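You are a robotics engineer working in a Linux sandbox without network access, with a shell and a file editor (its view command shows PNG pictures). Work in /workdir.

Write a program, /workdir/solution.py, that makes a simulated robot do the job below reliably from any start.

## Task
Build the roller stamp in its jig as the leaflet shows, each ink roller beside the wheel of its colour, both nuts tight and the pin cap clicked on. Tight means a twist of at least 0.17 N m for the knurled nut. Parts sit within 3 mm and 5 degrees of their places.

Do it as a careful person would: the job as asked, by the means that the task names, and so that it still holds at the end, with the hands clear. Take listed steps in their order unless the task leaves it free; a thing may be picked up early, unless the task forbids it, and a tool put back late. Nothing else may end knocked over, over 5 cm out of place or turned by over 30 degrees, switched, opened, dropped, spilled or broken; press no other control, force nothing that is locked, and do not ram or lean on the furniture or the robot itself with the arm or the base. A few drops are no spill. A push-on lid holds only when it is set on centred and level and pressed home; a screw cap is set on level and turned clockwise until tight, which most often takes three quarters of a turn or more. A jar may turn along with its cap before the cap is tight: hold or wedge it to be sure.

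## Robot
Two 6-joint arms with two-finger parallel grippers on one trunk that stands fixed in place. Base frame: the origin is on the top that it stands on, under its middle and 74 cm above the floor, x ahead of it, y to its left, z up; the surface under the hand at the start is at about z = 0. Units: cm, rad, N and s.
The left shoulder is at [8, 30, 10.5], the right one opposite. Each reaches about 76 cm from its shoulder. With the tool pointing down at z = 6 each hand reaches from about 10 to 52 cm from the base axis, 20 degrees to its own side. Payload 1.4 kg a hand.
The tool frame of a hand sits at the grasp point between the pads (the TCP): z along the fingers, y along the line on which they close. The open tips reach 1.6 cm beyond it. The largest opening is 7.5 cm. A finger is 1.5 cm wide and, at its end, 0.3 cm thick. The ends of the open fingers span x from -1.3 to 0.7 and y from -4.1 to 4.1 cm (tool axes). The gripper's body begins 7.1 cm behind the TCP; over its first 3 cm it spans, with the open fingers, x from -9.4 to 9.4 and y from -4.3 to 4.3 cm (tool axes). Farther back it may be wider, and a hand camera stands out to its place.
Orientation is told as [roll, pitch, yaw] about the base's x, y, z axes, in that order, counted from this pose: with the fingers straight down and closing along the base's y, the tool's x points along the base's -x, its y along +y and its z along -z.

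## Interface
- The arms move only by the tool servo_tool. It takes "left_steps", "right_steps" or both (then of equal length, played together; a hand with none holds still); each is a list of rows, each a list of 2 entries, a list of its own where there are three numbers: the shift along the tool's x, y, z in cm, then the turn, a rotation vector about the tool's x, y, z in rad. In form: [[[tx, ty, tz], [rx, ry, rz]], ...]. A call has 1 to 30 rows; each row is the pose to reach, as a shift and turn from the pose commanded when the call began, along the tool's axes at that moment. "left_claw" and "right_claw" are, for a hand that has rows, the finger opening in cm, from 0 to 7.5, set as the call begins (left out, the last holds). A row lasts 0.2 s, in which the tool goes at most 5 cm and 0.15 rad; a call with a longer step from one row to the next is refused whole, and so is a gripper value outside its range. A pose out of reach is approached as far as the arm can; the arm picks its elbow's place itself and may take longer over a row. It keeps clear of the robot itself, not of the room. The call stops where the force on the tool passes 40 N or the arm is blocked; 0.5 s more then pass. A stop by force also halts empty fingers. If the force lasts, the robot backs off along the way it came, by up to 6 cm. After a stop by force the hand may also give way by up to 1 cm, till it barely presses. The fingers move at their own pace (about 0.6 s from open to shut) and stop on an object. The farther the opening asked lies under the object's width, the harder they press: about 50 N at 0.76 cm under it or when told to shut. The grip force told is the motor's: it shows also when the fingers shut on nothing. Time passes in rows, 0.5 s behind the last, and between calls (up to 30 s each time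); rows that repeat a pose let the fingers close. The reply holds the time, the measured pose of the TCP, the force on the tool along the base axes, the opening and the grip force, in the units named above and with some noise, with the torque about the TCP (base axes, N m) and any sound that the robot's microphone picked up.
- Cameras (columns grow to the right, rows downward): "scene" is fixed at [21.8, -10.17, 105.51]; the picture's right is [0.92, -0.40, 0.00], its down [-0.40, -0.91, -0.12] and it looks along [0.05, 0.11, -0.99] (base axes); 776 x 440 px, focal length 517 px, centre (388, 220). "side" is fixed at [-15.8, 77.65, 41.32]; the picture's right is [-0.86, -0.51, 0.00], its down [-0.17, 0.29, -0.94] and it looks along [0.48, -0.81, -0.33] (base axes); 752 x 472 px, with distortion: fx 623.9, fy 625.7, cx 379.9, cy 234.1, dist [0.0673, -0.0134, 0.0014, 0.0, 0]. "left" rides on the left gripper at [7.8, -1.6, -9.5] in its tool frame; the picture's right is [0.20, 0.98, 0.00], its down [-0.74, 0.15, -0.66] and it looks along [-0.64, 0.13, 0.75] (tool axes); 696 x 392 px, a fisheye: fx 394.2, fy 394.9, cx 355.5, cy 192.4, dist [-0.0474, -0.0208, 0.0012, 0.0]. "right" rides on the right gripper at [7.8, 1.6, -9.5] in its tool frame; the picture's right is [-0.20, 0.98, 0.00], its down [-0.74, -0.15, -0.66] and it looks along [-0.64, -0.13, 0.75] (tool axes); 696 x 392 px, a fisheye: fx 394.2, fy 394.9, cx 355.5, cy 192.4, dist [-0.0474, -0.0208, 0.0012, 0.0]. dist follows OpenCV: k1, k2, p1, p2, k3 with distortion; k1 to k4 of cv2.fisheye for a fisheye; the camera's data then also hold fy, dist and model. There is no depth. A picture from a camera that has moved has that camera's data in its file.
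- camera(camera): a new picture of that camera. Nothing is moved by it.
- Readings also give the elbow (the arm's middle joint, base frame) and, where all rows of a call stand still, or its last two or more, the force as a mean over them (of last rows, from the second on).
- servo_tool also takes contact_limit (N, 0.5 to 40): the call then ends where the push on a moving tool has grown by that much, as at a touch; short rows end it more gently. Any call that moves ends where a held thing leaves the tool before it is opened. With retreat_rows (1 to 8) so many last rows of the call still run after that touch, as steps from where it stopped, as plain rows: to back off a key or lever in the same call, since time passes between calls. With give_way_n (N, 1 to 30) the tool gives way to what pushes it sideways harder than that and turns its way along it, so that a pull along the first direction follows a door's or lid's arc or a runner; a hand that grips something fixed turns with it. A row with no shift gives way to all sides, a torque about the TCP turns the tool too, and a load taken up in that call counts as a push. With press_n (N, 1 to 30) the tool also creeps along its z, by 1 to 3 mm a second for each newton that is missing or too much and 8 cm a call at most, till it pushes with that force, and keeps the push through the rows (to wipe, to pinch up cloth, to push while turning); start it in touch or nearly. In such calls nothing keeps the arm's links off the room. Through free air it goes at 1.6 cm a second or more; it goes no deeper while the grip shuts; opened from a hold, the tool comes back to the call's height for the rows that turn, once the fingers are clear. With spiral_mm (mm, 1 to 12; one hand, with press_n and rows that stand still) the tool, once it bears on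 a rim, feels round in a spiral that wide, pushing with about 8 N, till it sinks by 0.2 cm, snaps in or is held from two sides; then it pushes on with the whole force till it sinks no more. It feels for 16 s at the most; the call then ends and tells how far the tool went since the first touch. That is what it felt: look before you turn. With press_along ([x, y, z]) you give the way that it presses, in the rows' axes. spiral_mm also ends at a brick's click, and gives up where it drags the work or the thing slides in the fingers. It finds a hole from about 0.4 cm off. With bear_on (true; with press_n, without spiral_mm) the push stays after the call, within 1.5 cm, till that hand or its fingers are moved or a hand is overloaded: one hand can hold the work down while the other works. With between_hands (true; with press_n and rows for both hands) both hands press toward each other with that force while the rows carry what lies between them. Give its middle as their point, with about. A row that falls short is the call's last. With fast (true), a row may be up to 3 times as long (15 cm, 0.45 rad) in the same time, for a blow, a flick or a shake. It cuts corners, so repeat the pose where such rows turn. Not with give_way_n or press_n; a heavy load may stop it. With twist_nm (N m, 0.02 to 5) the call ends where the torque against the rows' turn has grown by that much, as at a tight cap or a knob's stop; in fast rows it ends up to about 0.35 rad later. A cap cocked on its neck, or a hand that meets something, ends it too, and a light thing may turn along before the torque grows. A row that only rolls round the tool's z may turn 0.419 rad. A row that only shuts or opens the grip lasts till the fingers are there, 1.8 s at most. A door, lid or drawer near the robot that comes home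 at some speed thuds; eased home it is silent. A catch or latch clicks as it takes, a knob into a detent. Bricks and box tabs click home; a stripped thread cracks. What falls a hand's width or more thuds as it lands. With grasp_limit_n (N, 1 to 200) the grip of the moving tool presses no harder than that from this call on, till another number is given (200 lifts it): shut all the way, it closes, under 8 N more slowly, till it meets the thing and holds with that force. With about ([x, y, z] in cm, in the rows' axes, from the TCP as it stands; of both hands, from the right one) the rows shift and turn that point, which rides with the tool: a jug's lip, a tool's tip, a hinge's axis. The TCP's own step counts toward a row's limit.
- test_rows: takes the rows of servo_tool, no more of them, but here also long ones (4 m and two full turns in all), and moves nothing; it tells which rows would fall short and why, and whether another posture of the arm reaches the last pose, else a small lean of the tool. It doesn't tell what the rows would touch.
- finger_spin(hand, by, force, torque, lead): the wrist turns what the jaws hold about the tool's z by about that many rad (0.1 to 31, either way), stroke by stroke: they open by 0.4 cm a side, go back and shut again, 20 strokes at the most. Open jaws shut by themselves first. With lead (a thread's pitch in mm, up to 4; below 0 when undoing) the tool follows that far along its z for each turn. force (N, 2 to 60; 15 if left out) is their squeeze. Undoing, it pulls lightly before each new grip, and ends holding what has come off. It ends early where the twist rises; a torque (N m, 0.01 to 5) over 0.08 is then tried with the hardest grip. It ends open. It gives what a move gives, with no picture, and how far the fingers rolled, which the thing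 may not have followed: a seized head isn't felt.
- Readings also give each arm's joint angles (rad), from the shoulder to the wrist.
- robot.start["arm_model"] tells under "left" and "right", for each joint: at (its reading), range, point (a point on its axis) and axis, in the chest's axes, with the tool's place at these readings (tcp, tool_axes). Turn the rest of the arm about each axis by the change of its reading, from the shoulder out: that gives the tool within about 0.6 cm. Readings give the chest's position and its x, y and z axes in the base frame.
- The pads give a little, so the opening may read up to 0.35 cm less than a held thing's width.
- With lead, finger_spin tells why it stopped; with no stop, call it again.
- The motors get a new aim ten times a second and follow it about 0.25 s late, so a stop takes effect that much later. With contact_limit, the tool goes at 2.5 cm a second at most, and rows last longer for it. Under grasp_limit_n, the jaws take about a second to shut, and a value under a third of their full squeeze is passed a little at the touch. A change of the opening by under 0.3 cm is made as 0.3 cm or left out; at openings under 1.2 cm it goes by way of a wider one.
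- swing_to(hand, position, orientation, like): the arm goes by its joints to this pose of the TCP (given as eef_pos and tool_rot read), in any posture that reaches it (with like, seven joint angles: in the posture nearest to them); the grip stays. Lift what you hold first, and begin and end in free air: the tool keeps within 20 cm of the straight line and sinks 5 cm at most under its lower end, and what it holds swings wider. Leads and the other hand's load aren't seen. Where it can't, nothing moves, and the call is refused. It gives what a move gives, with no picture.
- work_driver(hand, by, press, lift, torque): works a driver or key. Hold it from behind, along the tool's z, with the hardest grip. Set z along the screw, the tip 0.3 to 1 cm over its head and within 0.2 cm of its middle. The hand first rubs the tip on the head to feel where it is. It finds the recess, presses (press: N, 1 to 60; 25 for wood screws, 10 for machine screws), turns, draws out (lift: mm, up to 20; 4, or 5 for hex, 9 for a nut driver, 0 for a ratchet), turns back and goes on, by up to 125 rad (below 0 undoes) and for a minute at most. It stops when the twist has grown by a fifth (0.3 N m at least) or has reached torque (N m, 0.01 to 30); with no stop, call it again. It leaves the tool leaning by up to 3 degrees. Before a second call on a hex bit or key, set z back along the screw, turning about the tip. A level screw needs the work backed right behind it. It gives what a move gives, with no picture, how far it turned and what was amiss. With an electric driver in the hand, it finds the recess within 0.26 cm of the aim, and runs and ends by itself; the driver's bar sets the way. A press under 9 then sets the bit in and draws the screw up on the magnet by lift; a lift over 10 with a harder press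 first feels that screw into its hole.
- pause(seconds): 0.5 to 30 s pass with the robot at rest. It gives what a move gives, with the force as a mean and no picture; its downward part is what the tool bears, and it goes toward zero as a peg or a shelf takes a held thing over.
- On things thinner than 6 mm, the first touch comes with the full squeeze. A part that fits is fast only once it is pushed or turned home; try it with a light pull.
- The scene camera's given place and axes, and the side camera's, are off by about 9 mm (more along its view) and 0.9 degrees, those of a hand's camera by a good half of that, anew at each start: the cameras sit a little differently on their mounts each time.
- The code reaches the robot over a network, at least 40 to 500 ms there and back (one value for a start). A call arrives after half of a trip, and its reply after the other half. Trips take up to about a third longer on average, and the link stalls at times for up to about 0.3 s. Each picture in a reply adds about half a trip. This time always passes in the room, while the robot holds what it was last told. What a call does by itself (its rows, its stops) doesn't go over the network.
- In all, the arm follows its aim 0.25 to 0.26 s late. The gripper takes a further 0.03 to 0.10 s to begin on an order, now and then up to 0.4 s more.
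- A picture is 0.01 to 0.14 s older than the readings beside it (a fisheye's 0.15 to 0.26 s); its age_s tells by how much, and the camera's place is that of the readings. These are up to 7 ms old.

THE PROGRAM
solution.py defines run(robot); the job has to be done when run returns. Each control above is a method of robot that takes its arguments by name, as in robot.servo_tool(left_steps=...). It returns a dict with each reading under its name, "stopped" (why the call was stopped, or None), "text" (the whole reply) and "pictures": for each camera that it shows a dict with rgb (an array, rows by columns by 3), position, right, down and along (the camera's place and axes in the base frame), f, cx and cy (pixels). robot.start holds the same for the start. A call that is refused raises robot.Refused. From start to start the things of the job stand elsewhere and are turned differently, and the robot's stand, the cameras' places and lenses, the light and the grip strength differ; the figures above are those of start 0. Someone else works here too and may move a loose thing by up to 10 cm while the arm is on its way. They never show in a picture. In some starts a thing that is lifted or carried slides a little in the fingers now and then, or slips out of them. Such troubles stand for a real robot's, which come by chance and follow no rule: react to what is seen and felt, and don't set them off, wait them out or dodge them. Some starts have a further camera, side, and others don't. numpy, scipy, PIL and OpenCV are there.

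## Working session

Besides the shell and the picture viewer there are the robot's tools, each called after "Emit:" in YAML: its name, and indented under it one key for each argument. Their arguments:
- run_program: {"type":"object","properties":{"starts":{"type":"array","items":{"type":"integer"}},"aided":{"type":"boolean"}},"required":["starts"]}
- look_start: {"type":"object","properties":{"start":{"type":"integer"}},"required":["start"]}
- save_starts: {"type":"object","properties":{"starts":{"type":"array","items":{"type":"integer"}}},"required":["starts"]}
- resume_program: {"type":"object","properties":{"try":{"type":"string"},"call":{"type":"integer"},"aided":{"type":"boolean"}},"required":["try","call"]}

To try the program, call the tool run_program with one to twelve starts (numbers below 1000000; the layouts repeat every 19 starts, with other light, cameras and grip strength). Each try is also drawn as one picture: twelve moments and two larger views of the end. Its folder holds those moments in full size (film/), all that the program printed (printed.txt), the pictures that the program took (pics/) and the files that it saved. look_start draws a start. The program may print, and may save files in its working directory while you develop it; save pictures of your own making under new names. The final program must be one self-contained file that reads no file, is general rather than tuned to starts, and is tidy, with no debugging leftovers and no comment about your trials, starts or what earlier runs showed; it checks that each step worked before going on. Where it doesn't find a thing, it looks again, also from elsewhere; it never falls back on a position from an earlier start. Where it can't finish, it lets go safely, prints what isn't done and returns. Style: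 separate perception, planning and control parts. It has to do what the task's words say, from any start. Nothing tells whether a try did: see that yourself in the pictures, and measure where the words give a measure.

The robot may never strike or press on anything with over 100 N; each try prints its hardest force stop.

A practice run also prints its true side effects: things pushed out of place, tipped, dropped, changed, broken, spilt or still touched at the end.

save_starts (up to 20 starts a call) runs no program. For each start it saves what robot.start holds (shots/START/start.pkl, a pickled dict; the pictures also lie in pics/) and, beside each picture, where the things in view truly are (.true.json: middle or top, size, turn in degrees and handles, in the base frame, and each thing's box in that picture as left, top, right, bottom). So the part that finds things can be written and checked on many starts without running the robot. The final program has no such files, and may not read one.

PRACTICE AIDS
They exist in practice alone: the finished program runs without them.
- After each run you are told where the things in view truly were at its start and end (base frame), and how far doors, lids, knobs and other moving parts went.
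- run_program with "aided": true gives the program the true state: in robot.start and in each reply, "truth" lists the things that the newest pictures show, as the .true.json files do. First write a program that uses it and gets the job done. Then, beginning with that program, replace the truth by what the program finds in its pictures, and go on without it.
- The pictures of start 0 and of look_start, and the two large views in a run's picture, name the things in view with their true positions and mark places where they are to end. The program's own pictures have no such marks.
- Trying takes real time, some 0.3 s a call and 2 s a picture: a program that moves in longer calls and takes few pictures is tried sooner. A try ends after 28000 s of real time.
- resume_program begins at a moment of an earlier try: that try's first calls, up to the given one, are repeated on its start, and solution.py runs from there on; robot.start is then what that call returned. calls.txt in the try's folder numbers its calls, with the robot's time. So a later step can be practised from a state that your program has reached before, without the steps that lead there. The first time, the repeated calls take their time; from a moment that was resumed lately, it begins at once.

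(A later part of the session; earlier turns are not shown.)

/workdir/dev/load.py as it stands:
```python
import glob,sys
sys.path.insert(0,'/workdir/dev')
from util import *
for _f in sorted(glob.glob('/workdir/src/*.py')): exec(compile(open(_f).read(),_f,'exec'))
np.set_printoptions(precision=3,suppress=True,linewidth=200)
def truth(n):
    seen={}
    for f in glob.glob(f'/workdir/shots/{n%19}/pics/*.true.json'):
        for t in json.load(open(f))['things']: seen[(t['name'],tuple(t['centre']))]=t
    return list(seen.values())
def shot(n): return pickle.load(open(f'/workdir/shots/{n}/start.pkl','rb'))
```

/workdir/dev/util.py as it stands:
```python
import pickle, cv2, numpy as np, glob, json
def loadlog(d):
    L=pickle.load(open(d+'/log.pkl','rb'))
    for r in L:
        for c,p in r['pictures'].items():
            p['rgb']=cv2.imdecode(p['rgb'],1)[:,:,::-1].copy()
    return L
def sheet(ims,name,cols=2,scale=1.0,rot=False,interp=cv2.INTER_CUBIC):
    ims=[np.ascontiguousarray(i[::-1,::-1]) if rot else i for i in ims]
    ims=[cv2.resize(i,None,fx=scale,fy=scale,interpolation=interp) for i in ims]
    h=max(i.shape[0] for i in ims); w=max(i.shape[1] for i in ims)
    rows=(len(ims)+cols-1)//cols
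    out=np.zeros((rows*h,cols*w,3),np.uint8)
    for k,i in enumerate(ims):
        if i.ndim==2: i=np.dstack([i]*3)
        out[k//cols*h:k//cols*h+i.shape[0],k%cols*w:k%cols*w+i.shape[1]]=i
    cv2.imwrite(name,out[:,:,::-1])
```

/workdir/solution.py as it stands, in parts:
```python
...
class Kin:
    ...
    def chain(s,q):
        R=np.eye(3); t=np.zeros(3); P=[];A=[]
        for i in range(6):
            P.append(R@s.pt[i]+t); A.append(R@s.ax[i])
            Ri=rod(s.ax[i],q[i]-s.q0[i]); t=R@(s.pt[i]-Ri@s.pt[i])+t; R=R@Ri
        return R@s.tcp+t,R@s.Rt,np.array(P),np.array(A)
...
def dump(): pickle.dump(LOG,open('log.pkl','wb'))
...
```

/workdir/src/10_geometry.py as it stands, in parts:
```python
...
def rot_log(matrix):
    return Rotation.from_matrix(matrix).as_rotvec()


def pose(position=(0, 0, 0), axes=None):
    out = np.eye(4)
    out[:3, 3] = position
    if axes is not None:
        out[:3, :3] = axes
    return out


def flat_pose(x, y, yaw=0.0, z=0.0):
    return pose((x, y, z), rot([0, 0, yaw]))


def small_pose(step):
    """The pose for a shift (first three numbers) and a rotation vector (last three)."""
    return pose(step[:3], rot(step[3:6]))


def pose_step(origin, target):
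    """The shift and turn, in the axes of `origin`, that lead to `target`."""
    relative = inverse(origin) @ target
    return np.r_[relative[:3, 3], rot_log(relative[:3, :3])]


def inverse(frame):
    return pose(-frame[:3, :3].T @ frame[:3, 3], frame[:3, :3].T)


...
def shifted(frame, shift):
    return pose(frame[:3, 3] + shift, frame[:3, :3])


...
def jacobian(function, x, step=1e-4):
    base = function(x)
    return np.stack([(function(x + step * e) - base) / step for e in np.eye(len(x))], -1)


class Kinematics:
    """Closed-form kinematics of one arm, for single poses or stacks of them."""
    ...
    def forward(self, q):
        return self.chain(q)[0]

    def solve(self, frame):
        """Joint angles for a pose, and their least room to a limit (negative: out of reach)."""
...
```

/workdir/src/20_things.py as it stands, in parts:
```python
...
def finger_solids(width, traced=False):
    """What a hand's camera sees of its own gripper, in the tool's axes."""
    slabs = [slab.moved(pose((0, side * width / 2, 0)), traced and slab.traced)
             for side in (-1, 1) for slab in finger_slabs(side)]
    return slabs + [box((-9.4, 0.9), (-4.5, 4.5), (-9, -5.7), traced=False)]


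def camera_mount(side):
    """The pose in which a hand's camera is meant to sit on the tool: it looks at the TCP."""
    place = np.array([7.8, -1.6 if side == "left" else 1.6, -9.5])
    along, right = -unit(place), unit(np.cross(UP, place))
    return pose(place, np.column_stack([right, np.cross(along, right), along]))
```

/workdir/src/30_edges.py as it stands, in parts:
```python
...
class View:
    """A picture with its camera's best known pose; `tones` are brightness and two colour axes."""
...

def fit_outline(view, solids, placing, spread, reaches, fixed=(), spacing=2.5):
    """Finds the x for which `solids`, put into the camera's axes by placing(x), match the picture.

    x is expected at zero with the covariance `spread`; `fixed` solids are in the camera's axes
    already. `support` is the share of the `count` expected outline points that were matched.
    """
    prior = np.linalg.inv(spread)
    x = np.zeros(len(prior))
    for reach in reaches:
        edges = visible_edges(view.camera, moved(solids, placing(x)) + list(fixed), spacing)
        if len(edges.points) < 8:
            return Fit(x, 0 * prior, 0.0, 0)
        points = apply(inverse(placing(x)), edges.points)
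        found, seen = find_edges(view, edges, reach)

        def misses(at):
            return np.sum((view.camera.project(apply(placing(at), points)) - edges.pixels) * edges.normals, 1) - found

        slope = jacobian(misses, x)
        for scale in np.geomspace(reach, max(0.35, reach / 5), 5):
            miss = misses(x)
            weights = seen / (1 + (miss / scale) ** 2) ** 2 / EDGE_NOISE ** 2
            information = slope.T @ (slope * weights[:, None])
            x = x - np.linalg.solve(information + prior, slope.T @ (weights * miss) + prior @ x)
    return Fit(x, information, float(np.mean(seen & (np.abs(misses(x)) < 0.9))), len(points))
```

```bash
cd /workdir && python3 - <<'E'
p='/workdir/src/30_edges.py'; s=open(p).read()
s=s.replace("def fit_outline(view, solids, placing, spread, reaches, fixed=(), spacing=2.5):","def fit_outline(view, solids, placing, spread, reaches, fixed=(), guess=None, spacing=2.5):")
s=s.replace("    x = np.zeros(len(prior))\n","    x = np.zeros(len(prior)) if guess is None else guess\n")
open(p,'w').write(s)
E
cat > src/40_calibration.py <<'E'
# ======================================================================================
# Perception: where the jig, the hands and their cameras truly are
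# ======================================================================================

SIDES = ("left", "right")


class Calibration:
    """A Kalman filter over the jig's pose and, for each arm, its joints' offsets (a lasting part and
    one that holds only near the present posture) and its camera's mount."""

    SAG = np.array([0.0, -0.01, 0.03, -0.015, 0.0, 0.0])
    OFFSET_SPREAD = np.array([0.012, 0.02, 0.02, 0.025, 0.02, 0.03])
    LOCAL_SPREAD = 0.0025
    MOUNT_SPREAD = np.array([0.4, 0.4, 0.6, 0.006, 0.006, 0.006])

    def __init__(self, kinematics):
        self.kinematics = kinematics
        self.state = np.r_[np.zeros(3), np.tile(np.r_[self.SAG, np.zeros(12)], 2)]
        arm = np.r_[self.OFFSET_SPREAD, np.full(6, self.LOCAL_SPREAD), self.MOUNT_SPREAD]
        self.spread = np.diag(np.r_[3.0, 3.0, 0.08, arm, arm] ** 2)
        self.posture = {side: np.zeros(6) for side in SIDES}

    @staticmethod
    def slots(side):
        return 3 + 18 * SIDES.index(side) + np.arange(18).reshape(3, 6)

    @property
    def jig(self):
        return flat_pose(*self.state[:3])

    def offsets(self, side, state=None):
        return (self.state if state is None else state)[self.slots(side)[:2]].sum(0)

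    def mount(self, side, state=None):
        return camera_mount(side) @ small_pose((self.state if state is None else state)[self.slots(side)[2]])

    def camera(self, view, state=None):
        tool = self.kinematics[view.side].forward(view.joints + self.offsets(view.side, state))
        return tool @ self.mount(view.side, state)

    def place(self, view):
        """Gives a hand's new picture its pose; the further the arm has moved, the less local offsets hold."""
        local = self.slots(view.side)[1]
        kept = 0.9 * np.exp(-np.linalg.norm(view.joints - self.posture[view.side]) / 0.4)
        self.posture[view.side] = view.joints
        self.state[local] *= kept
        self.spread[local] *= kept
        self.spread[:, local] *= kept
        self.spread[local, local] += (1 - kept ** 2) * self.LOCAL_SPREAD ** 2
        view.pose = self.camera(view)

    def learn(self, view, solids, camera_at, reaches, least, fixed=(), guesses=(None,)):
        """Fits solids to a picture, given the camera's pose among them as a function of the state."""
        camera = camera_at(self.state)
        slope = jacobian(lambda state: pose_step(camera, camera_at(state)), self.state)
        spread = slope @ self.spread @ slope.T + np.diag([0.01] * 3 + [0.0007] * 3) ** 2
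        fits = []
        for guess in guesses:
            fits.append(fit_outline(view, solids, lambda x: inverse(camera @ small_pose(x)), spread, reaches, fixed, guess))
            if fits[-1].support > least + 0.15:
                break
        fit = max(fits, key=lambda fit: fit.support)
        prior = np.linalg.inv(spread)
        if fit.support < least or fit.x @ prior @ fit.x > 60:
            return False
        gain = self.spread @ slope.T @ prior
        self.state = self.state + gain @ fit.x
        self.spread = self.spread - gain @ (spread - np.linalg.inv(prior + fit.information)) @ gain.T
        view.pose = self.camera(view)
        return True

    def learn_mount(self, view):
        guesses = [np.r_[x, y, np.zeros(4)] for x, y in product((0.0, 0.6, -0.6), repeat=2)]
        return self.learn(view, finger_solids(view.width, True), lambda state: self.mount(view.side, state),
                          (24, 12, 6, 3, 2), 0.7, guesses=guesses)

    def learn_jig(self, view, solids, fixed, rough=None):
        """`rough` is where the jig seems to be in this picture, if it may be far from where it's expected."""
        guess = None if rough is None else pose_step(view.pose, self.jig @ inverse(rough) @ view.pose)
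        return self.learn(view, solids, lambda state: inverse(flat_pose(*state[:3])) @ self.camera(view, state),
                          (5, 2.5, 2) if rough is None else (12, 8, 5, 3, 2), 0.5, fixed, [guess])
E
cat > src/60_control.py <<'E'
# ======================================================================================
# Control: one arm
# ======================================================================================

class Arm:
    """Leads an arm along paths of true joint angles, with its friction and play allowed for."""

    FRICTION = np.array([8.0, 9.0, 20.0, 20.5, 17.5, 18.0]) / 1000
    DROOP = np.array([0.0, -3.5, -2.5, 0.0, 0.0, 0.0]) / 1000
    PLAY = np.array([3.0, 1.2, 0.0, 1.0, 1.0, 3.3]) / 1000

    def __init__(self, robot, side, calibration):
        self.robot, self.side, self.calibration = robot, side, calibration
        self.kinematics = calibration.kinematics[side]
        self.way = np.zeros(6)
        self.read(robot.start)
        self.command = self.reading.copy()
        self.lost = True

    def read(self, reply):
        axes = Rotation.from_euler("xyz", reply[f"{self.side}_tool_rot"]).as_matrix() @ TOOL_DOWN
        self.reading = self.kinematics.solve(pose(reply[f"{self.side}_eef_pos"], axes))[0]
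        self.width = reply[f"{self.side}_width"]
        self.reply = reply

    @property
    def joints(self):
        return self.reading - self.PLAY * self.way + self.calibration.offsets(self.side)

    @property
    def tool(self):
        return self.kinematics.forward(self.joints)

    def friction(self, joints):
        """How far each joint trails its command; the shoulder's friction grows with the reach."""
        tool, points = self.kinematics.chain(joints)
        swing = self.kinematics.hand * joints[0]
        elbow, wrist, tip = (np.vstack([points[1:3], tool[:3, 3]]) - points[0]) @ [np.cos(swing), np.sin(swing), 0]
        return self.FRICTION + np.eye(6)[1] * 0.000226 * abs(1.2 * elbow + 1.3 * wrist + 0.75 * (tip + 4))

    def aim(self, joints, way):
        """The command that brings the joints to these angles, moving the given way."""
        lead = way * (self.friction(joints) + self.PLAY) + self.DROOP
        return np.clip(joints - self.calibration.offsets(self.side) + lead, *self.kinematics.limits.T)

    def follow(self, path, width=None, rest=1):
        """Goes through rows of joint angles; a joint that turns round is first wound up for it."""
        commands, last, way = [], self.joints, self.way
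        for joints in path:
            turned = np.where(np.abs(joints - last) > 0.0012, np.sign(joints - last), way)
            if not commands and (turned != way).any():
                commands.append(np.where(turned != way, self.aim(last, turned), self.command))
            way, last = turned, np.where(np.abs(joints - last) > 0.0012, joints, last)
            commands.append(self.aim(joints, way))
        self.way = way
        return self.send(commands + commands[-1:] * rest, width)

    def send(self, commands, width=None, **options):
        """Sends joint commands as rows of tool poses; tells whether they ran to their end."""
        rows, last = [], self.command
        for command in commands:
            step = pose_step(self.kinematics.forward(last), self.kinematics.forward(command))
            count = int(max(np.linalg.norm(step[:3]) / 4.5, np.linalg.norm(step[3:]) / 0.135)) + 1
            rows += list(np.linspace(last, command, count + 1)[1:])
            last = command
        for first in range(0, len(rows), 30):
            origin = self.kinematics.forward(self.command)
            steps = [pose_step(origin, self.kinematics.forward(row)).reshape(2, 3).tolist() for row in rows[first:first + 30]]
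            claw = {} if width is None else {f"{self.side}_claw": float(np.clip(width, 0, 7.5))}
            self.read(self.robot.servo_tool(**{f"{self.side}_steps": steps}, **claw, **options))
            self.command = rows[first:first + 30][-1]
            if self.reply["stopped"]:
                self.command, self.lost = self.reading.copy(), True
                return False
        return True

    def anchor(self):
        """Commands an absolute pose, in free air, so that the rows' starting point is known."""
        self.command = np.clip(self.command, *(self.kinematics.limits + [0.02, -0.02]).T)
        target = self.kinematics.forward(self.command)
        angles = Rotation.from_matrix(target[:3, :3] @ TOOL_DOWN).as_euler("xyz")
        self.read(self.robot.swing_to(hand=self.side, position=target[:3, 3].tolist(), orientation=angles.tolist(),
                                      like=np.insert(self.command, 2, 0.0).tolist()))
        self.lost = False

    def grip(self, width, **options):
        self.send([self.command], width, **options)

    def look(self):
        view = View(self.robot.camera(camera=self.side)["pictures"][self.side])
        told = self.kinematics.solve(view.camera.told @ inverse(camera_mount(self.side)))[0]
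        view.side, view.width, view.joints = self.side, self.width, told - self.PLAY * self.way
        self.reading = told
        self.calibration.place(view)
        return view
E
cat > dev/logging_robot.py <<'E'
import pickle, time
class Logged:
    def __init__(s,robot): s._r=robot; s.Refused=robot.Refused; s.start=robot.start; s.log=[('start',{},s._slim(robot.start))]
    def _slim(s,r):
        r=dict(r); r['pictures']={c:{k:v for k,v in p.items() if k!='rgb'} for c,p in (r.get('pictures') or {}).items()}; return r
    def __getattr__(s,name):
        def call(**a):
            try: r=getattr(s._r,name)(**a)
            except s.Refused as e: s.log.append((name,a,{'refused':str(e)})); raise
            s.log.append((name,a,s._slim(r))); return r
        return call
NOTES=[]
def note(tag,**k): NOTES.append(dict(tag=tag,call=len(ROBOT.log)-1,**k))
_run=run
def run(robot):
    global ROBOT
    ROBOT=Logged(robot)
    try: _run(ROBOT)
    finally: pickle.dump((ROBOT.log,NOTES),open('log.pkl','wb'))
E
cat > build.py <<'E'
import glob,sys
files=sorted(glob.glob('/workdir/src/*.py'))+sys.argv[1:]
open('/workdir/solution.py','w').write('\n\n\n'.join(open(f).read().strip('\n') for f in files)+'\n')
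E
cat > dev/x1.py <<'E'
def run(robot):
    rng=np.random.default_rng(0)
    cal=Calibration({s:Kinematics(robot.start,s) for s in SIDES}); a=Arm(robot,'left',cal); K=a.kinematics
    T=pose([30,18,17],rot([0,0,-0.5])@rot([0,-0.3,0])@TOOL_DOWN); q0=K.solve(T)[0]
    a.follow(np.linspace(a.joints,q0,10)[1:]); a.anchor()
    def land(T,n,tag,rest=1,ease=False):
        q=K.solve(T)[0]; tr=q-K.solve(shifted(T,[0,0,1.2]))[0]; way=np.where(np.abs(tr)>0.002,np.sign(tr),1); qs=q-way*np.maximum(np.abs(tr),0.02)
        a.follow([qs],rest=0); s=np.linspace(0,1,n+1)[1:]; s=1-(1-s)**2 if ease else s
        a.follow(qs+(q-qs)*s[:,None],rest=rest); note(tag,q=q,err=a.joints-q,way=a.way.copy(),d=a.tool[:3,3]-T[:3,3]); return q
    for n,ease in ((4,0),(12,0),(1,0),(8,1)):
        for k in range(8): land(T,n,f'same{n}{ease}',ease=ease)
    for n,ease in ((4,0),(1,0),(8,1)):
        for k in range(14): land(shifted(T,rng.uniform(-0.4,0.4,3)),n,f'rand{n}{ease}',ease=ease)
    for k in range(3):
        q=land(shifted(T,rng.uniform(-0.4,0.4,3)),4,'pre')
        for i in range(12):
            a.send([a.command+a.way*0.0015]); note('creep',err=a.joints-q,way=a.way.copy(),lag=a.command-a.reading)
    q=land(T,4,'pre')
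    for i in range(4): a.read(robot.pause(seconds=1.0)); note('wait',err=a.joints-q,way=a.way.copy())
E
python3 build.py dev/x1.py dev/logging_robot.py; cat > /tmp/t.py <<'E'
exec(open('/workdir/dev/load.py').read()); import time
print(camera_mount('left')[:3,:3].T,camera_mount('right')[:3,:3].T)
class R: pass
out=[]
for n in range(19):
    st=shot(n); cal=Calibration({s:Kinematics(st,s) for s in SIDES})
    for s in SIDES:
        r=R(); r.start=st; r.camera=lambda camera:st; a=Arm(r,s,cal); v=a.look(); t=time.time(); ok=cal.learn_mount(v); out.append(cal.state[cal.slots(s)[2]]); 
        if not ok or time.time()-t>0.4: print(n,s,ok,time.time()-t)
print(np.mean(out,0),np.std(out,0)); print(np.sqrt(np.diag(cal.spread))[cal.slots(s)[2]]*1000)
E
python3 /tmp/t.py
```

```text
[[ 0.201  0.98  -0.   ]
 [-0.751  0.154 -0.642]
 [-0.629  0.129  0.766]] [[-0.201  0.98   0.   ]
 [-0.751 -0.154 -0.642]
 [-0.629 -0.129  0.766]]
8 right True 0.48551249504089355
10 left True 0.47272229194641113
15 left True 0.4567389488220215
15 right True 0.46793556213378906
[ 0.022  0.056  0.127 -0.011  0.001  0.   ] [0.347 0.289 0.647 0.003 0.003 0.004]
[64.342 37.718 26.57   3.38   4.349  2.191]
```

Emit:
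run_program:
  starts: [15,4]

```text
start 15: the program ran to its end; ended at 312 s after 198 calls; force stops 0; side effects: none; picture: runs/007_start15/film.png
truly, at the start (base frame, cm): red picture wheel middle [23.0, 14.5, 0.6], turned -114.0 degrees; red ink roller middle [27.7, -23.9, 1.0], turned -59.0 degrees; yellow picture wheel middle [38.0, 21.1, 0.6], turned -112.0 degrees; spacer ring middle [20.2, -12.3, 0.4], turned -88.0 degrees; yellow ink roller middle [38.0, -22.2, 1.0], turned -4.0 degrees; green picture wheel middle [27.4, 27.6, 0.6], turned -3.0 degrees; spacer ring middle [16.7, -7.7, 0.4], turned -169.0 degrees; green ink roller middle [38.0, -13.9, 1.0], turned 85.0 degrees; blue picture wheel middle [38.5, 31.8, 0.6], turned -8.0 degrees; spacer ring middle [19.3, 0.5, 0.4], turned 107.0 degrees; blue ink roller middle [7.8, -3.4, 1.0], turned 110.0 degrees; purple picture wheel middle [17.1, 27.5, 0.6], turned 99.0 degrees; spacer ring middle [26.4, -3.1, 0.4], turned -86.0 degrees; purple ink roller middle [30.0, -13.1, 1.0], turned -163.0 degrees; wooden grip middle [45.1, -22.3, 4.8], turned 8.0 degrees; side plate middle [44.0, 7.0, 1.3], turned -90.0 degrees
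truly, at the end (base frame, cm): red picture wheel middle [23.0, 14.5, 0.6], turned -114.0 degrees; red ink roller middle [27.7, -23.9, 1.0], turned -59.0 degrees; yellow picture wheel middle [38.0, 21.1, 0.6], turned -112.0 degrees; spacer ring middle [20.2, -12.3, 0.4], turned -88.0 degrees; yellow ink roller middle [38.0, -22.2, 1.0], turned -4.0 degrees; green picture wheel middle [27.4, 27.6, 0.6], turned -3.0 degrees; spacer ring middle [16.7, -7.7, 0.4], turned -169.0 degrees; green ink roller middle [38.0, -13.9, 1.0], turned 85.0 degrees; blue picture wheel middle [38.5, 31.8, 0.6], turned -8.0 degrees; spacer ring middle [19.3, 0.5, 0.4], turned 107.0 degrees; blue ink roller middle [7.8, -3.4, 1.0], turned 110.0 degrees; purple picture wheel middle [17.1, 27.5, 0.6], turned 99.0 degrees; spacer ring middle [26.4, -3.1, 0.4], turned -86.0 degrees; purple ink roller middle [30.0, -13.1, 1.0], turned -163.0 degrees; wooden grip middle [45.1, -22.3, 4.8], turned 8.0 degrees; side plate middle [44.0, 7.0, 1.3], turned -90.0 degrees

start 4: the program ran to its end; ended at 312 s after 198 calls; force stops 0; side effects: none; picture: runs/007_start4/film.png
truly, at the start (base frame, cm): red picture wheel middle [34.0, 18.1, 0.6], turned -94.0 degrees; red ink roller middle [29.8, -23.2, 1.0], turned -55.0 degrees; yellow picture wheel middle [44.5, 22.4, 0.6], turned -105.0 degrees; spacer ring middle [24.3, 10.7, 0.4], turned -97.0 degrees; yellow ink roller middle [26.2, -12.2, 1.0], turned -107.0 degrees; green picture wheel middle [25.1, 24.4, 0.6], turned -139.0 degrees; spacer ring middle [15.6, -1.9, 0.4], turned 175.0 degrees; green ink roller middle [36.2, -15.6, 1.0], turned 106.0 degrees; blue picture wheel middle [36.3, 31.0, 0.6],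 turned 115.0 degrees; spacer ring middle [25.6, -28.2, 0.4], turned 69.0 degrees; blue ink roller middle [19.0, -11.4, 1.0], turned 176.0 degrees; purple picture wheel middle [16.4, 23.9, 0.6], turned -100.0 degrees; spacer ring middle [40.5, 16.7, 0.4], turned 87.0 degrees; purple ink roller middle [22.8, -5.0, 1.0], turned 102.0 degrees; wooden grip middle [19.8, -17.7, 4.8], turned 144.0 degrees; side plate middle [44.0, 7.0, 1.3], turned -90.0 degrees
truly, at the end (base frame, cm): red picture wheel middle [34.0, 18.1, 0.6], turned -94.0 degrees; red ink roller middle [29.8, -23.2, 1.0], turned -55.0 degrees; yellow picture wheel middle [44.5, 22.4, 0.6], turned -105.0 degrees; spacer ring middle [24.3, 10.7, 0.4], turned -97.0 degrees; yellow ink roller middle [26.2, -12.2, 1.0], turned -107.0 degrees; green picture wheel middle [25.1, 24.4, 0.6], turned -139.0 degrees; spacer ring middle [15.6, -1.9, 0.4], turned 175.0 degrees; green ink roller middle [36.2, -15.6, 1.0], turned 106.0 degrees; blue picture wheel middle [36.3, 31.0, 0.6], turned 115.0 degrees; spacer ring middle [25.6, -28.2, 0.4], turned 69.0 degrees; blue ink roller middle [19.0, -11.4, 1.0], turned 176.0 degrees; purple picture wheel middle [16.4, 23.9, 0.6], turned -100.0 degrees; spacer ring middle [40.5, 16.7, 0.4], turned 87.0 degrees; purple ink roller middle [22.8, -5.0, 1.0], turned 102.0 degrees; wooden grip middle [19.8, -17.7, 4.8], turned 144.0 degrees; side plate middle [44.0, 7.0, 1.3], turned -90.0 degrees
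```

```bash
cd /workdir && sed -i 's/along, right = -unit(place), unit(np.cross(UP, place))/along, right = -unit(place + 0.3 * UP), unit(np.cross(UP, place))/; s/: it looks at the TCP\././' src/20_things.py && cat > /tmp/t.py <<'E'
exec(open('/workdir/dev/load.py').read())
print(rot_log(camera_mount('left')[:3,:3]),rot_log(camera_mount('right')[:3,:3]))
np.set_printoptions(precision=1)
for run in ('007_start15','007_start4'):
    log,N=pickle.load(open(f'runs/{run}/log.pkl','rb'))
    for tag in dict.fromkeys(n['tag'] for n in N):
        A=[n for n in N if n['tag']==tag]; E=np.array([n['err']*n['way'] for n in A])*1000
        if 'd' in A[0]: D=np.array([n['d'] for n in A])*10; print(tag,'err',E.mean(0),E.std(0),'mm',D.mean(0),(D.std(0)*10).round()) 
        elif run.endswith('15'): print(tag); print(E[:24].T if tag=='creep' else E)
E
python3 /tmp/t.py
```

```text
[-0.597 -0.487  1.306] [-0.513 -0.629  1.689]
same40 err [-1.7 -3.1 -3.6 -3.  -0.4  3.1] [2.  2.3 2.9 2.5 2.4 2.6] mm [0.3 0.1 0.1] [2. 4. 4.]
same120 err [-0.9 -5.9 -6.3 -2.1  0.7  2.8] [1.8 2.5 2.4 1.8 2.7 2.1] mm [ 1.1 -0.3  0.2] [4. 3. 3.]
same10 err [-0.9 -6.2 -4.9 -1.8  0.3  2. ] [1.8 2.1 2.5 2.1 2.3 2.4] mm [ 0.9 -0.2 -0.2] [4. 3. 3.]
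same81 err [ -2.4  -9.9 -11.5  -2.5  -1.    1.5] [2.8 2.4 2.5 2.  3.2 3. ] mm [ 2.2 -0.6  0.6] [3. 4. 3.]
rand40 err [ -1.3 -11.  -12.1  -3.6   0.3   2.5] [1.9 2.2 2.4 2.3 2.5 2.4] mm [ 2.1 -0.7  0.5] [3. 3. 5.]
rand10 err [  1.6  -9.9 -10.9  -4.8   2.2   4.1] [2.1 1.9 2.4 1.8 2.1 2.1] mm [ 1.3 -0.9  0.4] [4. 4. 4.]
rand81 err [ -0.6 -11.3 -13.5  -4.3   0.7   3.9] [1.7 1.9 2.5 2.1 2.7 2.9] mm [ 2.1 -0.9  0.8] [3. 2. 2.]
pre err [ -1.1 -10.4 -10.1  -0.3   0.2   4.3] [1.2 4.  3.8 3.5 2.5 1.7] mm [ 2.3 -1.   0.2] [6. 3. 3.]
creep
[[ -1.5   3.2   2.7   2.9   3.    7.9  10.3  11.3  11.8  11.8  12.   20.4   2.    2.1   3.8   4.1   4.1   5.6   5.9  14.2  15.3  15.7  15.8  16. ]
 [ -8.4  -3.8  -3.9  -3.5  -3.1   2.    1.5   1.9   2.1   2.1   2.4  12.3 -15.4 -14.1  -4.1  -4.1  -4.1  -2.   -2.1   4.5   7.3   7.1   7.5   7.9]
 [ -8.2  -3.8  -3.7  -3.   -2.7   3.7   2.4   3.1   3.3   3.3   3.6   9.1 -15.7 -14.   -5.7  -5.2  -5.2  -4.8  -4.5   3.2   8.4   8.3   9.1   9.3]
 [ -1.1   3.9   5.    5.4   5.4  12.7  11.9  12.3  12.3  12.3  12.3  14.9  -4.3  -2.9   2.4   4.    4.    6.2   6.7  12.9  17.3  17.3  17.7  17.6]
 [ -3.5   2.8   2.6   2.7   2.8  12.4  13.4  13.7  13.9  13.9  14.   22.    3.6   3.   10.1  10.2  10.2  10.6  10.7  15.6  18.   18.1  18.1  18.2]
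 [  2.    3.7   3.2   3.3   3.5  12.   15.2  16.2  16.7  16.7  16.8  20.1   5.3   3.5  10.9  11.2  11.2  12.7  13.   16.1  17.2  17.5  17.7  17.8]]
wait
[[-1.5 -9.9 -7.4  4.4  2.2  7.7]
 [-1.4 -9.5 -6.6  4.8  2.2  7.9]
 [-1.1 -8.7 -5.5  5.1  1.7  6.3]
 [-0.9 -8.3 -4.8  5.5  1.7  6.4]]
same40 err [ 0.2  1.5 -0.7 -1.6  1.   3.3] [2.6 1.9 2.5 2.2 3.  3.3] mm [-0.3  0.1  0.5] [6. 3. 3.]
same120 err [-1.4  0.2 -2.1 -2.7 -0.9  2.5] [2.  2.4 2.2 2.4 2.4 1.7] mm [-0.2  0.2  0.6] [4. 2. 4.]
same10 err [-2.7  4.4  3.7 -1.9 -1.4 -0.3] [3.2 3.3 3.1 2.2 3.2 2.9] mm [-1.1  1.1  0. ] [6. 7. 3.]
same81 err [-0.5  1.7  0.9 -0.4 -0.3  2.1] [1.8 2.4 3.2 2.1 2.  2.2] mm [-0.3  0.2  0.2] [4. 4. 4.]
rand40 err [-0.1  3.1  2.  -1.9 -0.1  1.3] [1.9 2.3 2.6 2.2 2.4 1.6] mm [-0.9  0.4  0.2] [5. 3. 5.]
rand10 err [ 1.4  3.9  3.4 -2.1  1.9  2.8] [2.2 2.9 3.  2.2 2.8 2.8] mm [-1.3  0.5 -0. ] [6. 4. 4.]
rand81 err [ 0.3  2.5  1.2 -2.2  0.   2.6] [1.6 2.6 3.5 3.2 2.3 1.8] mm [-0.9  0.2  0.2] [4. 4. 5.]
pre err [-1.8  3.5  5.5  2.1 -0.6  1.2] [2.8 2.8 1.8 2.6 2.2 1.7] mm [-0.5  0.6 -0.6] [9. 5. 5.]
```

```bash
cd /workdir && sed -i 's/place + 0.3 \* UP/place + 0.34 * UP/' src/20_things.py && cat > /tmp/t.py <<'E'
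exec(open('/workdir/dev/load.py').read())
np.set_printoptions(precision=2)
for run in ('007_start15','007_start4'):
    log,N=pickle.load(open(f'runs/{run}/log.pkl','rb')); K=Kinematics(log[0][2],'left')
    A=[n for n in N if 'd' in n]; D=np.array([np.r_[n['d']*10,1000*rot_log(K.forward(n['q']+n['err'])[:3,:3]@K.forward(n['q'])[:3,:3].T)] for n in A])
    for lag in (1,2,5,12): print(lag,np.sqrt(((D[lag:]-D[:-lag])**2).mean(0)/2))
    E=np.array([n['err']*n['way'] for n in A]); print(np.corrcoef(np.diff(E,axis=0).T).round(1)); print(A[0]['way'])
c=[n['call'] for n in N if n['tag']=='creep'][:12]
print(np.array([log[i][2]['left_eef_pos']+log[i][2]['left_tool_rot'] for i in c]).T.tolist()); print(log[c[0]][1]); print(log[c[0]][2]['text'][:200])
E
python3 /tmp/t.py
```

```text
1 [0.35 0.36 0.4  2.26 2.06 2.17]
2 [0.37 0.33 0.38 1.98 2.   2.23]
5 [0.46 0.32 0.42 2.03 2.07 2.42]
12 [0.65 0.36 0.49 2.29 2.16 2.16]
[[ 1.  -0.   0.   0.1  0.8  0.6]
 [-0.   1.   0.8  0.7 -0.1 -0.1]
 [ 0.   0.8  1.   0.8 -0.2 -0.1]
 [ 0.1  0.7  0.8  1.  -0.1  0. ]
 [ 0.8 -0.1 -0.2 -0.1  1.   0.8]
 [ 0.6 -0.1 -0.1  0.   0.8  1. ]]
[ 1. -1.  1. -1.  1.  1.]
1 [0.54 0.44 0.42 2.25 2.04 1.73]
2 [0.57 0.41 0.42 2.35 1.84 1.59]
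5 [0.62 0.49 0.48 2.13 1.9  1.74]
12 [0.66 0.51 0.42 2.45 2.02 1.84]
[[ 1.  -0.  -0.1 -0.2  0.8  0.8]
 [-0.   1.   0.8  0.5  0.1 -0.1]
 [-0.1  0.8  1.   0.8  0.  -0.2]
 [-0.2  0.5  0.8  1.  -0.1 -0.4]
 [ 0.8  0.1  0.  -0.1  1.   0.7]
 [ 0.8 -0.1 -0.2 -0.4  0.7  1. ]]
[ 1. -1.  1. -1.  1.  1.]
[[30.38, 30.37, 30.4, 30.37, 30.36, 30.36, 30.37, 30.41, 30.43, 30.42, 30.37, 30.33], [17.55, 17.56, 17.56, 17.51, 17.51, 17.51, 17.52, 17.46, 17.48, 17.49, 17.41, 17.31], [17.25, 17.31, 17.27, 17.27, 17.26, 17.26, 17.35, 17.32, 17.32, 17.31, 17.31, 17.27], [0.0, 0.003, 0.005, 0.005, 0.005, 0.005, 0.009, 0.01, 0.012, 0.012, 0.012, 0.016], [-0.306, -0.311, -0.312, -0.312, -0.312, -0.312, -0.318, -0.32, -0.32, -0.32, -0.32, -0.323], [-0.499, -0.495, -0.495, -0.495, -0.495, -0.495, -0.499, -0.501, -0.497, -0.497, -0.497, -0.501]]
{'left_steps': [[[0.002111029602879455, -0.022932337858410534, -0.002442300824908372], [-0.0010255399835132017, -0.001500751572918969, -9.627787064141839e-05]]]}
clock: 260.6
left_eef_pos: [30.38, 17.55, 17.25]
left_tool_rot: [0.0, -0.306, -0.499]
left_force: [5.1, -1.8, 4.3]
left_torque: [-0.03, 0.12, -0.09]
left_width: 7.49
left_grip_force: 0.0
left_joint an
```

```bash
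cd /workdir && ls -la && wc -l src/*.py dev/*.py && cat build.py && cat src/00_header.py src/10_geometry.py
```

```text
total 80
drwxr-xr-x  8 agent agent  4096 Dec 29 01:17 .
drwxr-xr-x 22 root  root   4096 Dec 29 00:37 ..
-rw-r--r--  1 agent agent   176 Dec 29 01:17 build.py
drwxr-xr-x  2 agent agent  4096 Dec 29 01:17 dev
drwxr-xr-x  2 agent agent  4096 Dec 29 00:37 pics
drwxr-xr-x 10 agent agent  4096 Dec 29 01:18 runs
drwxr-xr-x 21 agent agent  4096 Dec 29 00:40 shots
-rw-r--r--  1 agent agent 44564 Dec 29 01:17 solution.py
drwxr-xr-x  2 agent agent  4096 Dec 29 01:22 src
drwxr-xr-x  3 agent agent  4096 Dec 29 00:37 start0
   13 src/00_header.py
  171 src/10_geometry.py
   67 src/15_solids.py
  131 src/20_things.py
  131 src/30_edges.py
  153 src/35_finding.py
   82 src/40_calibration.py
   95 src/60_control.py
   29 dev/base.py
   15 dev/e1.py
   39 dev/e2.py
   24 dev/e3.py
   33 dev/fitk.py
   24 dev/fitk2.py
   47 dev/gauge.py
   30 dev/geo_finger.py
   51 dev/geo_jig.py
   15 dev/geo_rods.py
   31 dev/geofit.py
   13 dev/goq.py
   31 dev/kin.py
   11 dev/load.py
   19 dev/logging_robot.py
   71 dev/sfm.py
   23 dev/test_find.py
   17 dev/util.py
    8 dev/views5.py
   10 dev/viz.py
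   19 dev/x1.py
 1403 total
import glob,sys
files=sorted(glob.glob('/workdir/src/*.py'))+sys.argv[1:]
open('/workdir/solution.py','w').write('\n\n\n'.join(open(f).read().strip('\n') for f in files)+'\n')
"""Builds the roller stamp in its jig."""

from collections import namedtuple
from copy import copy
from functools import lru_cache
from itertools import product

import cv2
import numpy as np
from scipy import ndimage
from scipy.spatial import ConvexHull
from scipy.spatial.transform import Rotation

# ======================================================================================
# Geometry: poses are 4 x 4 matrices, lengths are in cm
# ======================================================================================

UP = np.array([0.0, 0.0, 1.0])
TOOL_DOWN = np.diag([-1.0, 1.0, -1.0])


def rot(vector):
    return Rotation.from_rotvec(vector).as_matrix()


def rot_log(matrix):
    return Rotation.from_matrix(matrix).as_rotvec()


def pose(position=(0, 0, 0), axes=None):
    out = np.eye(4)
    out[:3, 3] = position
    if axes is not None:
        out[:3, :3] = axes
    return out


def flat_pose(x, y, yaw=0.0, z=0.0):
    return pose((x, y, z), rot([0, 0, yaw]))


def small_pose(step):
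    """The pose for a shift (first three numbers) and a rotation vector (last three)."""
    return pose(step[:3], rot(step[3:6]))


def pose_step(origin, target):
    """The shift and turn, in the axes of `origin`, that lead to `target`."""
    relative = inverse(origin) @ target
    return np.r_[relative[:3, 3], rot_log(relative[:3, :3])]


def inverse(frame):
    return pose(-frame[:3, :3].T @ frame[:3, 3], frame[:3, :3].T)


def apply(frame, points):
    return np.asarray(points, float) @ frame[:3, :3].T + frame[:3, 3]


def shifted(frame, shift):
    return pose(frame[:3, 3] + shift, frame[:3, :3])


def unit(vectors):
    return vectors / (np.linalg.norm(vectors, axis=-1, keepdims=True) + 1e-12)


def apart(frame, other):
    """The level distance between two poses."""
    return np.linalg.norm(frame[:2, 3] - other[:2, 3])


def heading(frame):
    return np.arctan2(frame[1, 0], frame[0, 0])


def wrap(angle):
    return (angle + np.pi) % (2 * np.pi) - np.pi


def jacobian(function, x, step=1e-4):
    base = function(x)
    return np.stack([(function(x + step * e) - base) / step for e in np.eye(len(x))], -1)


class Kinematics:
    """Closed-form kinematics of one arm, for single poses or stacks of them."""

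    JOINTS = [0, 1, 3, 4, 5, 6]
    SQUARE = np.array([0, 0, np.pi / 2, np.pi / 2, np.pi / 2, 0])

    def __init__(self, start, side):
        model = start["arm_model"][side]
        self.limits = np.array(model["range"])[self.JOINTS]
        points = np.array(model["point"] + [model["tcp"]])[self.JOINTS + [7]]
        points = points + np.round(start["chest position"], 1)
        axes = unit(np.array(model["axis"])[self.JOINTS])
        for j, turn in enumerate(self.SQUARE - np.array(model["at"])[self.JOINTS]):
            spin = rot(axes[j] * turn)
            points[j + 1:] = (points[j + 1:] - points[j]) @ spin.T + points[j]
            axes[j + 1:] = axes[j + 1:] @ spin.T
        self.hand = np.sign(axes[0, 2])
        self.base = np.r_[points[0, :2], 0.0]
        wrist = np.array([points[5, 0], points[5, 1], points[4, 2]])
        self.links = np.diff([self.base, *points[1:4], wrist], axis=0) * [1, 0, 1]
        self.tool = TOOL_DOWN @ (points[6] - wrist) * [1, 0, 1]

    def chain(self, q):
        """The tool's pose, and the points of shoulder, elbow, wrist pitch and wrist centre."""
        q = np.asarray(q, float) - self.SQUARE
        swing = self.hand * q[..., 0]
        pitch = np.cumsum(q[..., :4] * [0, 1, 1, 1], axis=-1)
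        out = np.cumsum(np.cos(pitch) * self.links[:, 0] + np.sin(pitch) * self.links[:, 2], -1)
        high = np.cumsum(np.cos(pitch) * self.links[:, 2] - np.sin(pitch) * self.links[:, 0], -1)
        points = self.base + np.stack([out * np.cos(swing)[..., None], out * np.sin(swing)[..., None], high], -1)
        angles = np.stack([pitch[..., 3], -self.hand * q[..., 4], -self.hand * q[..., 5]], -1)
        axes = rot(swing[..., None] * UP) @ Rotation.from_euler("YXZ", angles).as_matrix() @ TOOL_DOWN
        frame = np.zeros(q.shape[:-1] + (4, 4))
        frame[..., :3, :3] = axes
        frame[..., :3, 3] = points[..., 3, :] + axes @ self.tool
        frame[..., 3, 3] = 1
        return frame, points

    def forward(self, q):
        return self.chain(q)[0]

    def solve(self, frame):
        """Joint angles for a pose, and their least room to a limit (negative: out of reach)."""
        axes = frame[..., :3, :3]
        wrist = frame[..., :3, 3] - axes @ self.tool - self.base
        swing = np.arctan2(wrist[..., 1], wrist[..., 0])
        local = rot(-swing[..., None] * UP) @ axes @ TOOL_DOWN
        pitch, roll, spin = np.moveaxis(Rotation.from_matrix(local).as_euler("YXZ"), -1, 0)
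        shoulder, upper, fore, drop = self.links
        out = np.hypot(wrist[..., 0], wrist[..., 1]) - shoulder[0] - np.sin(pitch) * drop[2]
        high = wrist[..., 2] - shoulder[2] - np.cos(pitch) * drop[2]
        a, b, span = np.linalg.norm(upper), np.linalg.norm(fore), np.hypot(out, high)
        stretch = (span ** 2 - a ** 2 - b ** 2) / (2 * a * b)
        bend = np.arccos(np.clip(stretch, -1, 1))
        lean = np.arctan2(out, high) - np.arctan2(b * np.sin(bend), a + b * np.cos(bend))
        q2 = lean - np.arctan2(upper[0], upper[2])
        q3 = lean + bend - np.arctan2(fore[0], fore[2]) - q2
        q = np.stack([self.hand * swing, q2, q3, pitch - q2 - q3, -self.hand * roll, -self.hand * spin], -1)
        q = q + self.SQUARE
        room = np.minimum(q - self.limits[:, 0], self.limits[:, 1] - q).min(-1)
        return q, np.minimum(room, 3 * (0.95 - stretch))


class Camera:
    """A camera's lens (pinhole, radial or fisheye) and its pose as the robot tells it."""

    def __init__(self, picture):
        axes = np.column_stack([picture["right"], picture["down"], picture["along"]])
        self.told = pose(picture["position"], rot(rot_log(axes)))
        self.focal = np.array([picture["f"], picture.get("fy", picture["f"])])
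        self.centre = np.array([picture["cx"], picture["cy"]])
        self.fisheye = picture.get("model") == "fisheye"
        dist = np.asarray(picture.get("dist", np.zeros(4)), float)
        self.terms = np.r_[dist[:4][::-1] if self.fisheye else dist[:2][::-1], 1.0]
        self.size = np.array(picture["rgb"].shape[1::-1])

    def project(self, points):
        """Pixels of points that are given in the camera's own axes."""
        off = np.hypot(points[..., 0], points[..., 1]) + 1e-9
        angle = np.minimum(np.arctan2(off, points[..., 2]), 1.25)
        radius = angle if self.fisheye else np.tan(np.minimum(angle, 1.0))
        radius = radius * np.polyval(self.terms, radius ** 2)
        return points[..., :2] * (radius / off)[..., None] * self.focal + self.centre

    def rays(self, pixels):
        """Unit rays through pixels, in the camera's own axes."""
        plane = (np.asarray(pixels, float) - self.centre) / self.focal
        seen = np.hypot(plane[..., 0], plane[..., 1]) + 1e-9
        radius = seen
        for _ in range(8):
            radius = np.minimum(seen / np.polyval(self.terms, radius ** 2), 1.3)
        angle = radius if self.fisheye else np.arctan(radius)
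        return np.concatenate([plane * (np.sin(angle) / seen)[..., None], np.cos(angle)[..., None]], -1)

    def shows(self, pixels, border=0.0):
        return np.all((pixels >= border) & (pixels <= self.size - 1 - border), axis=-1)
```

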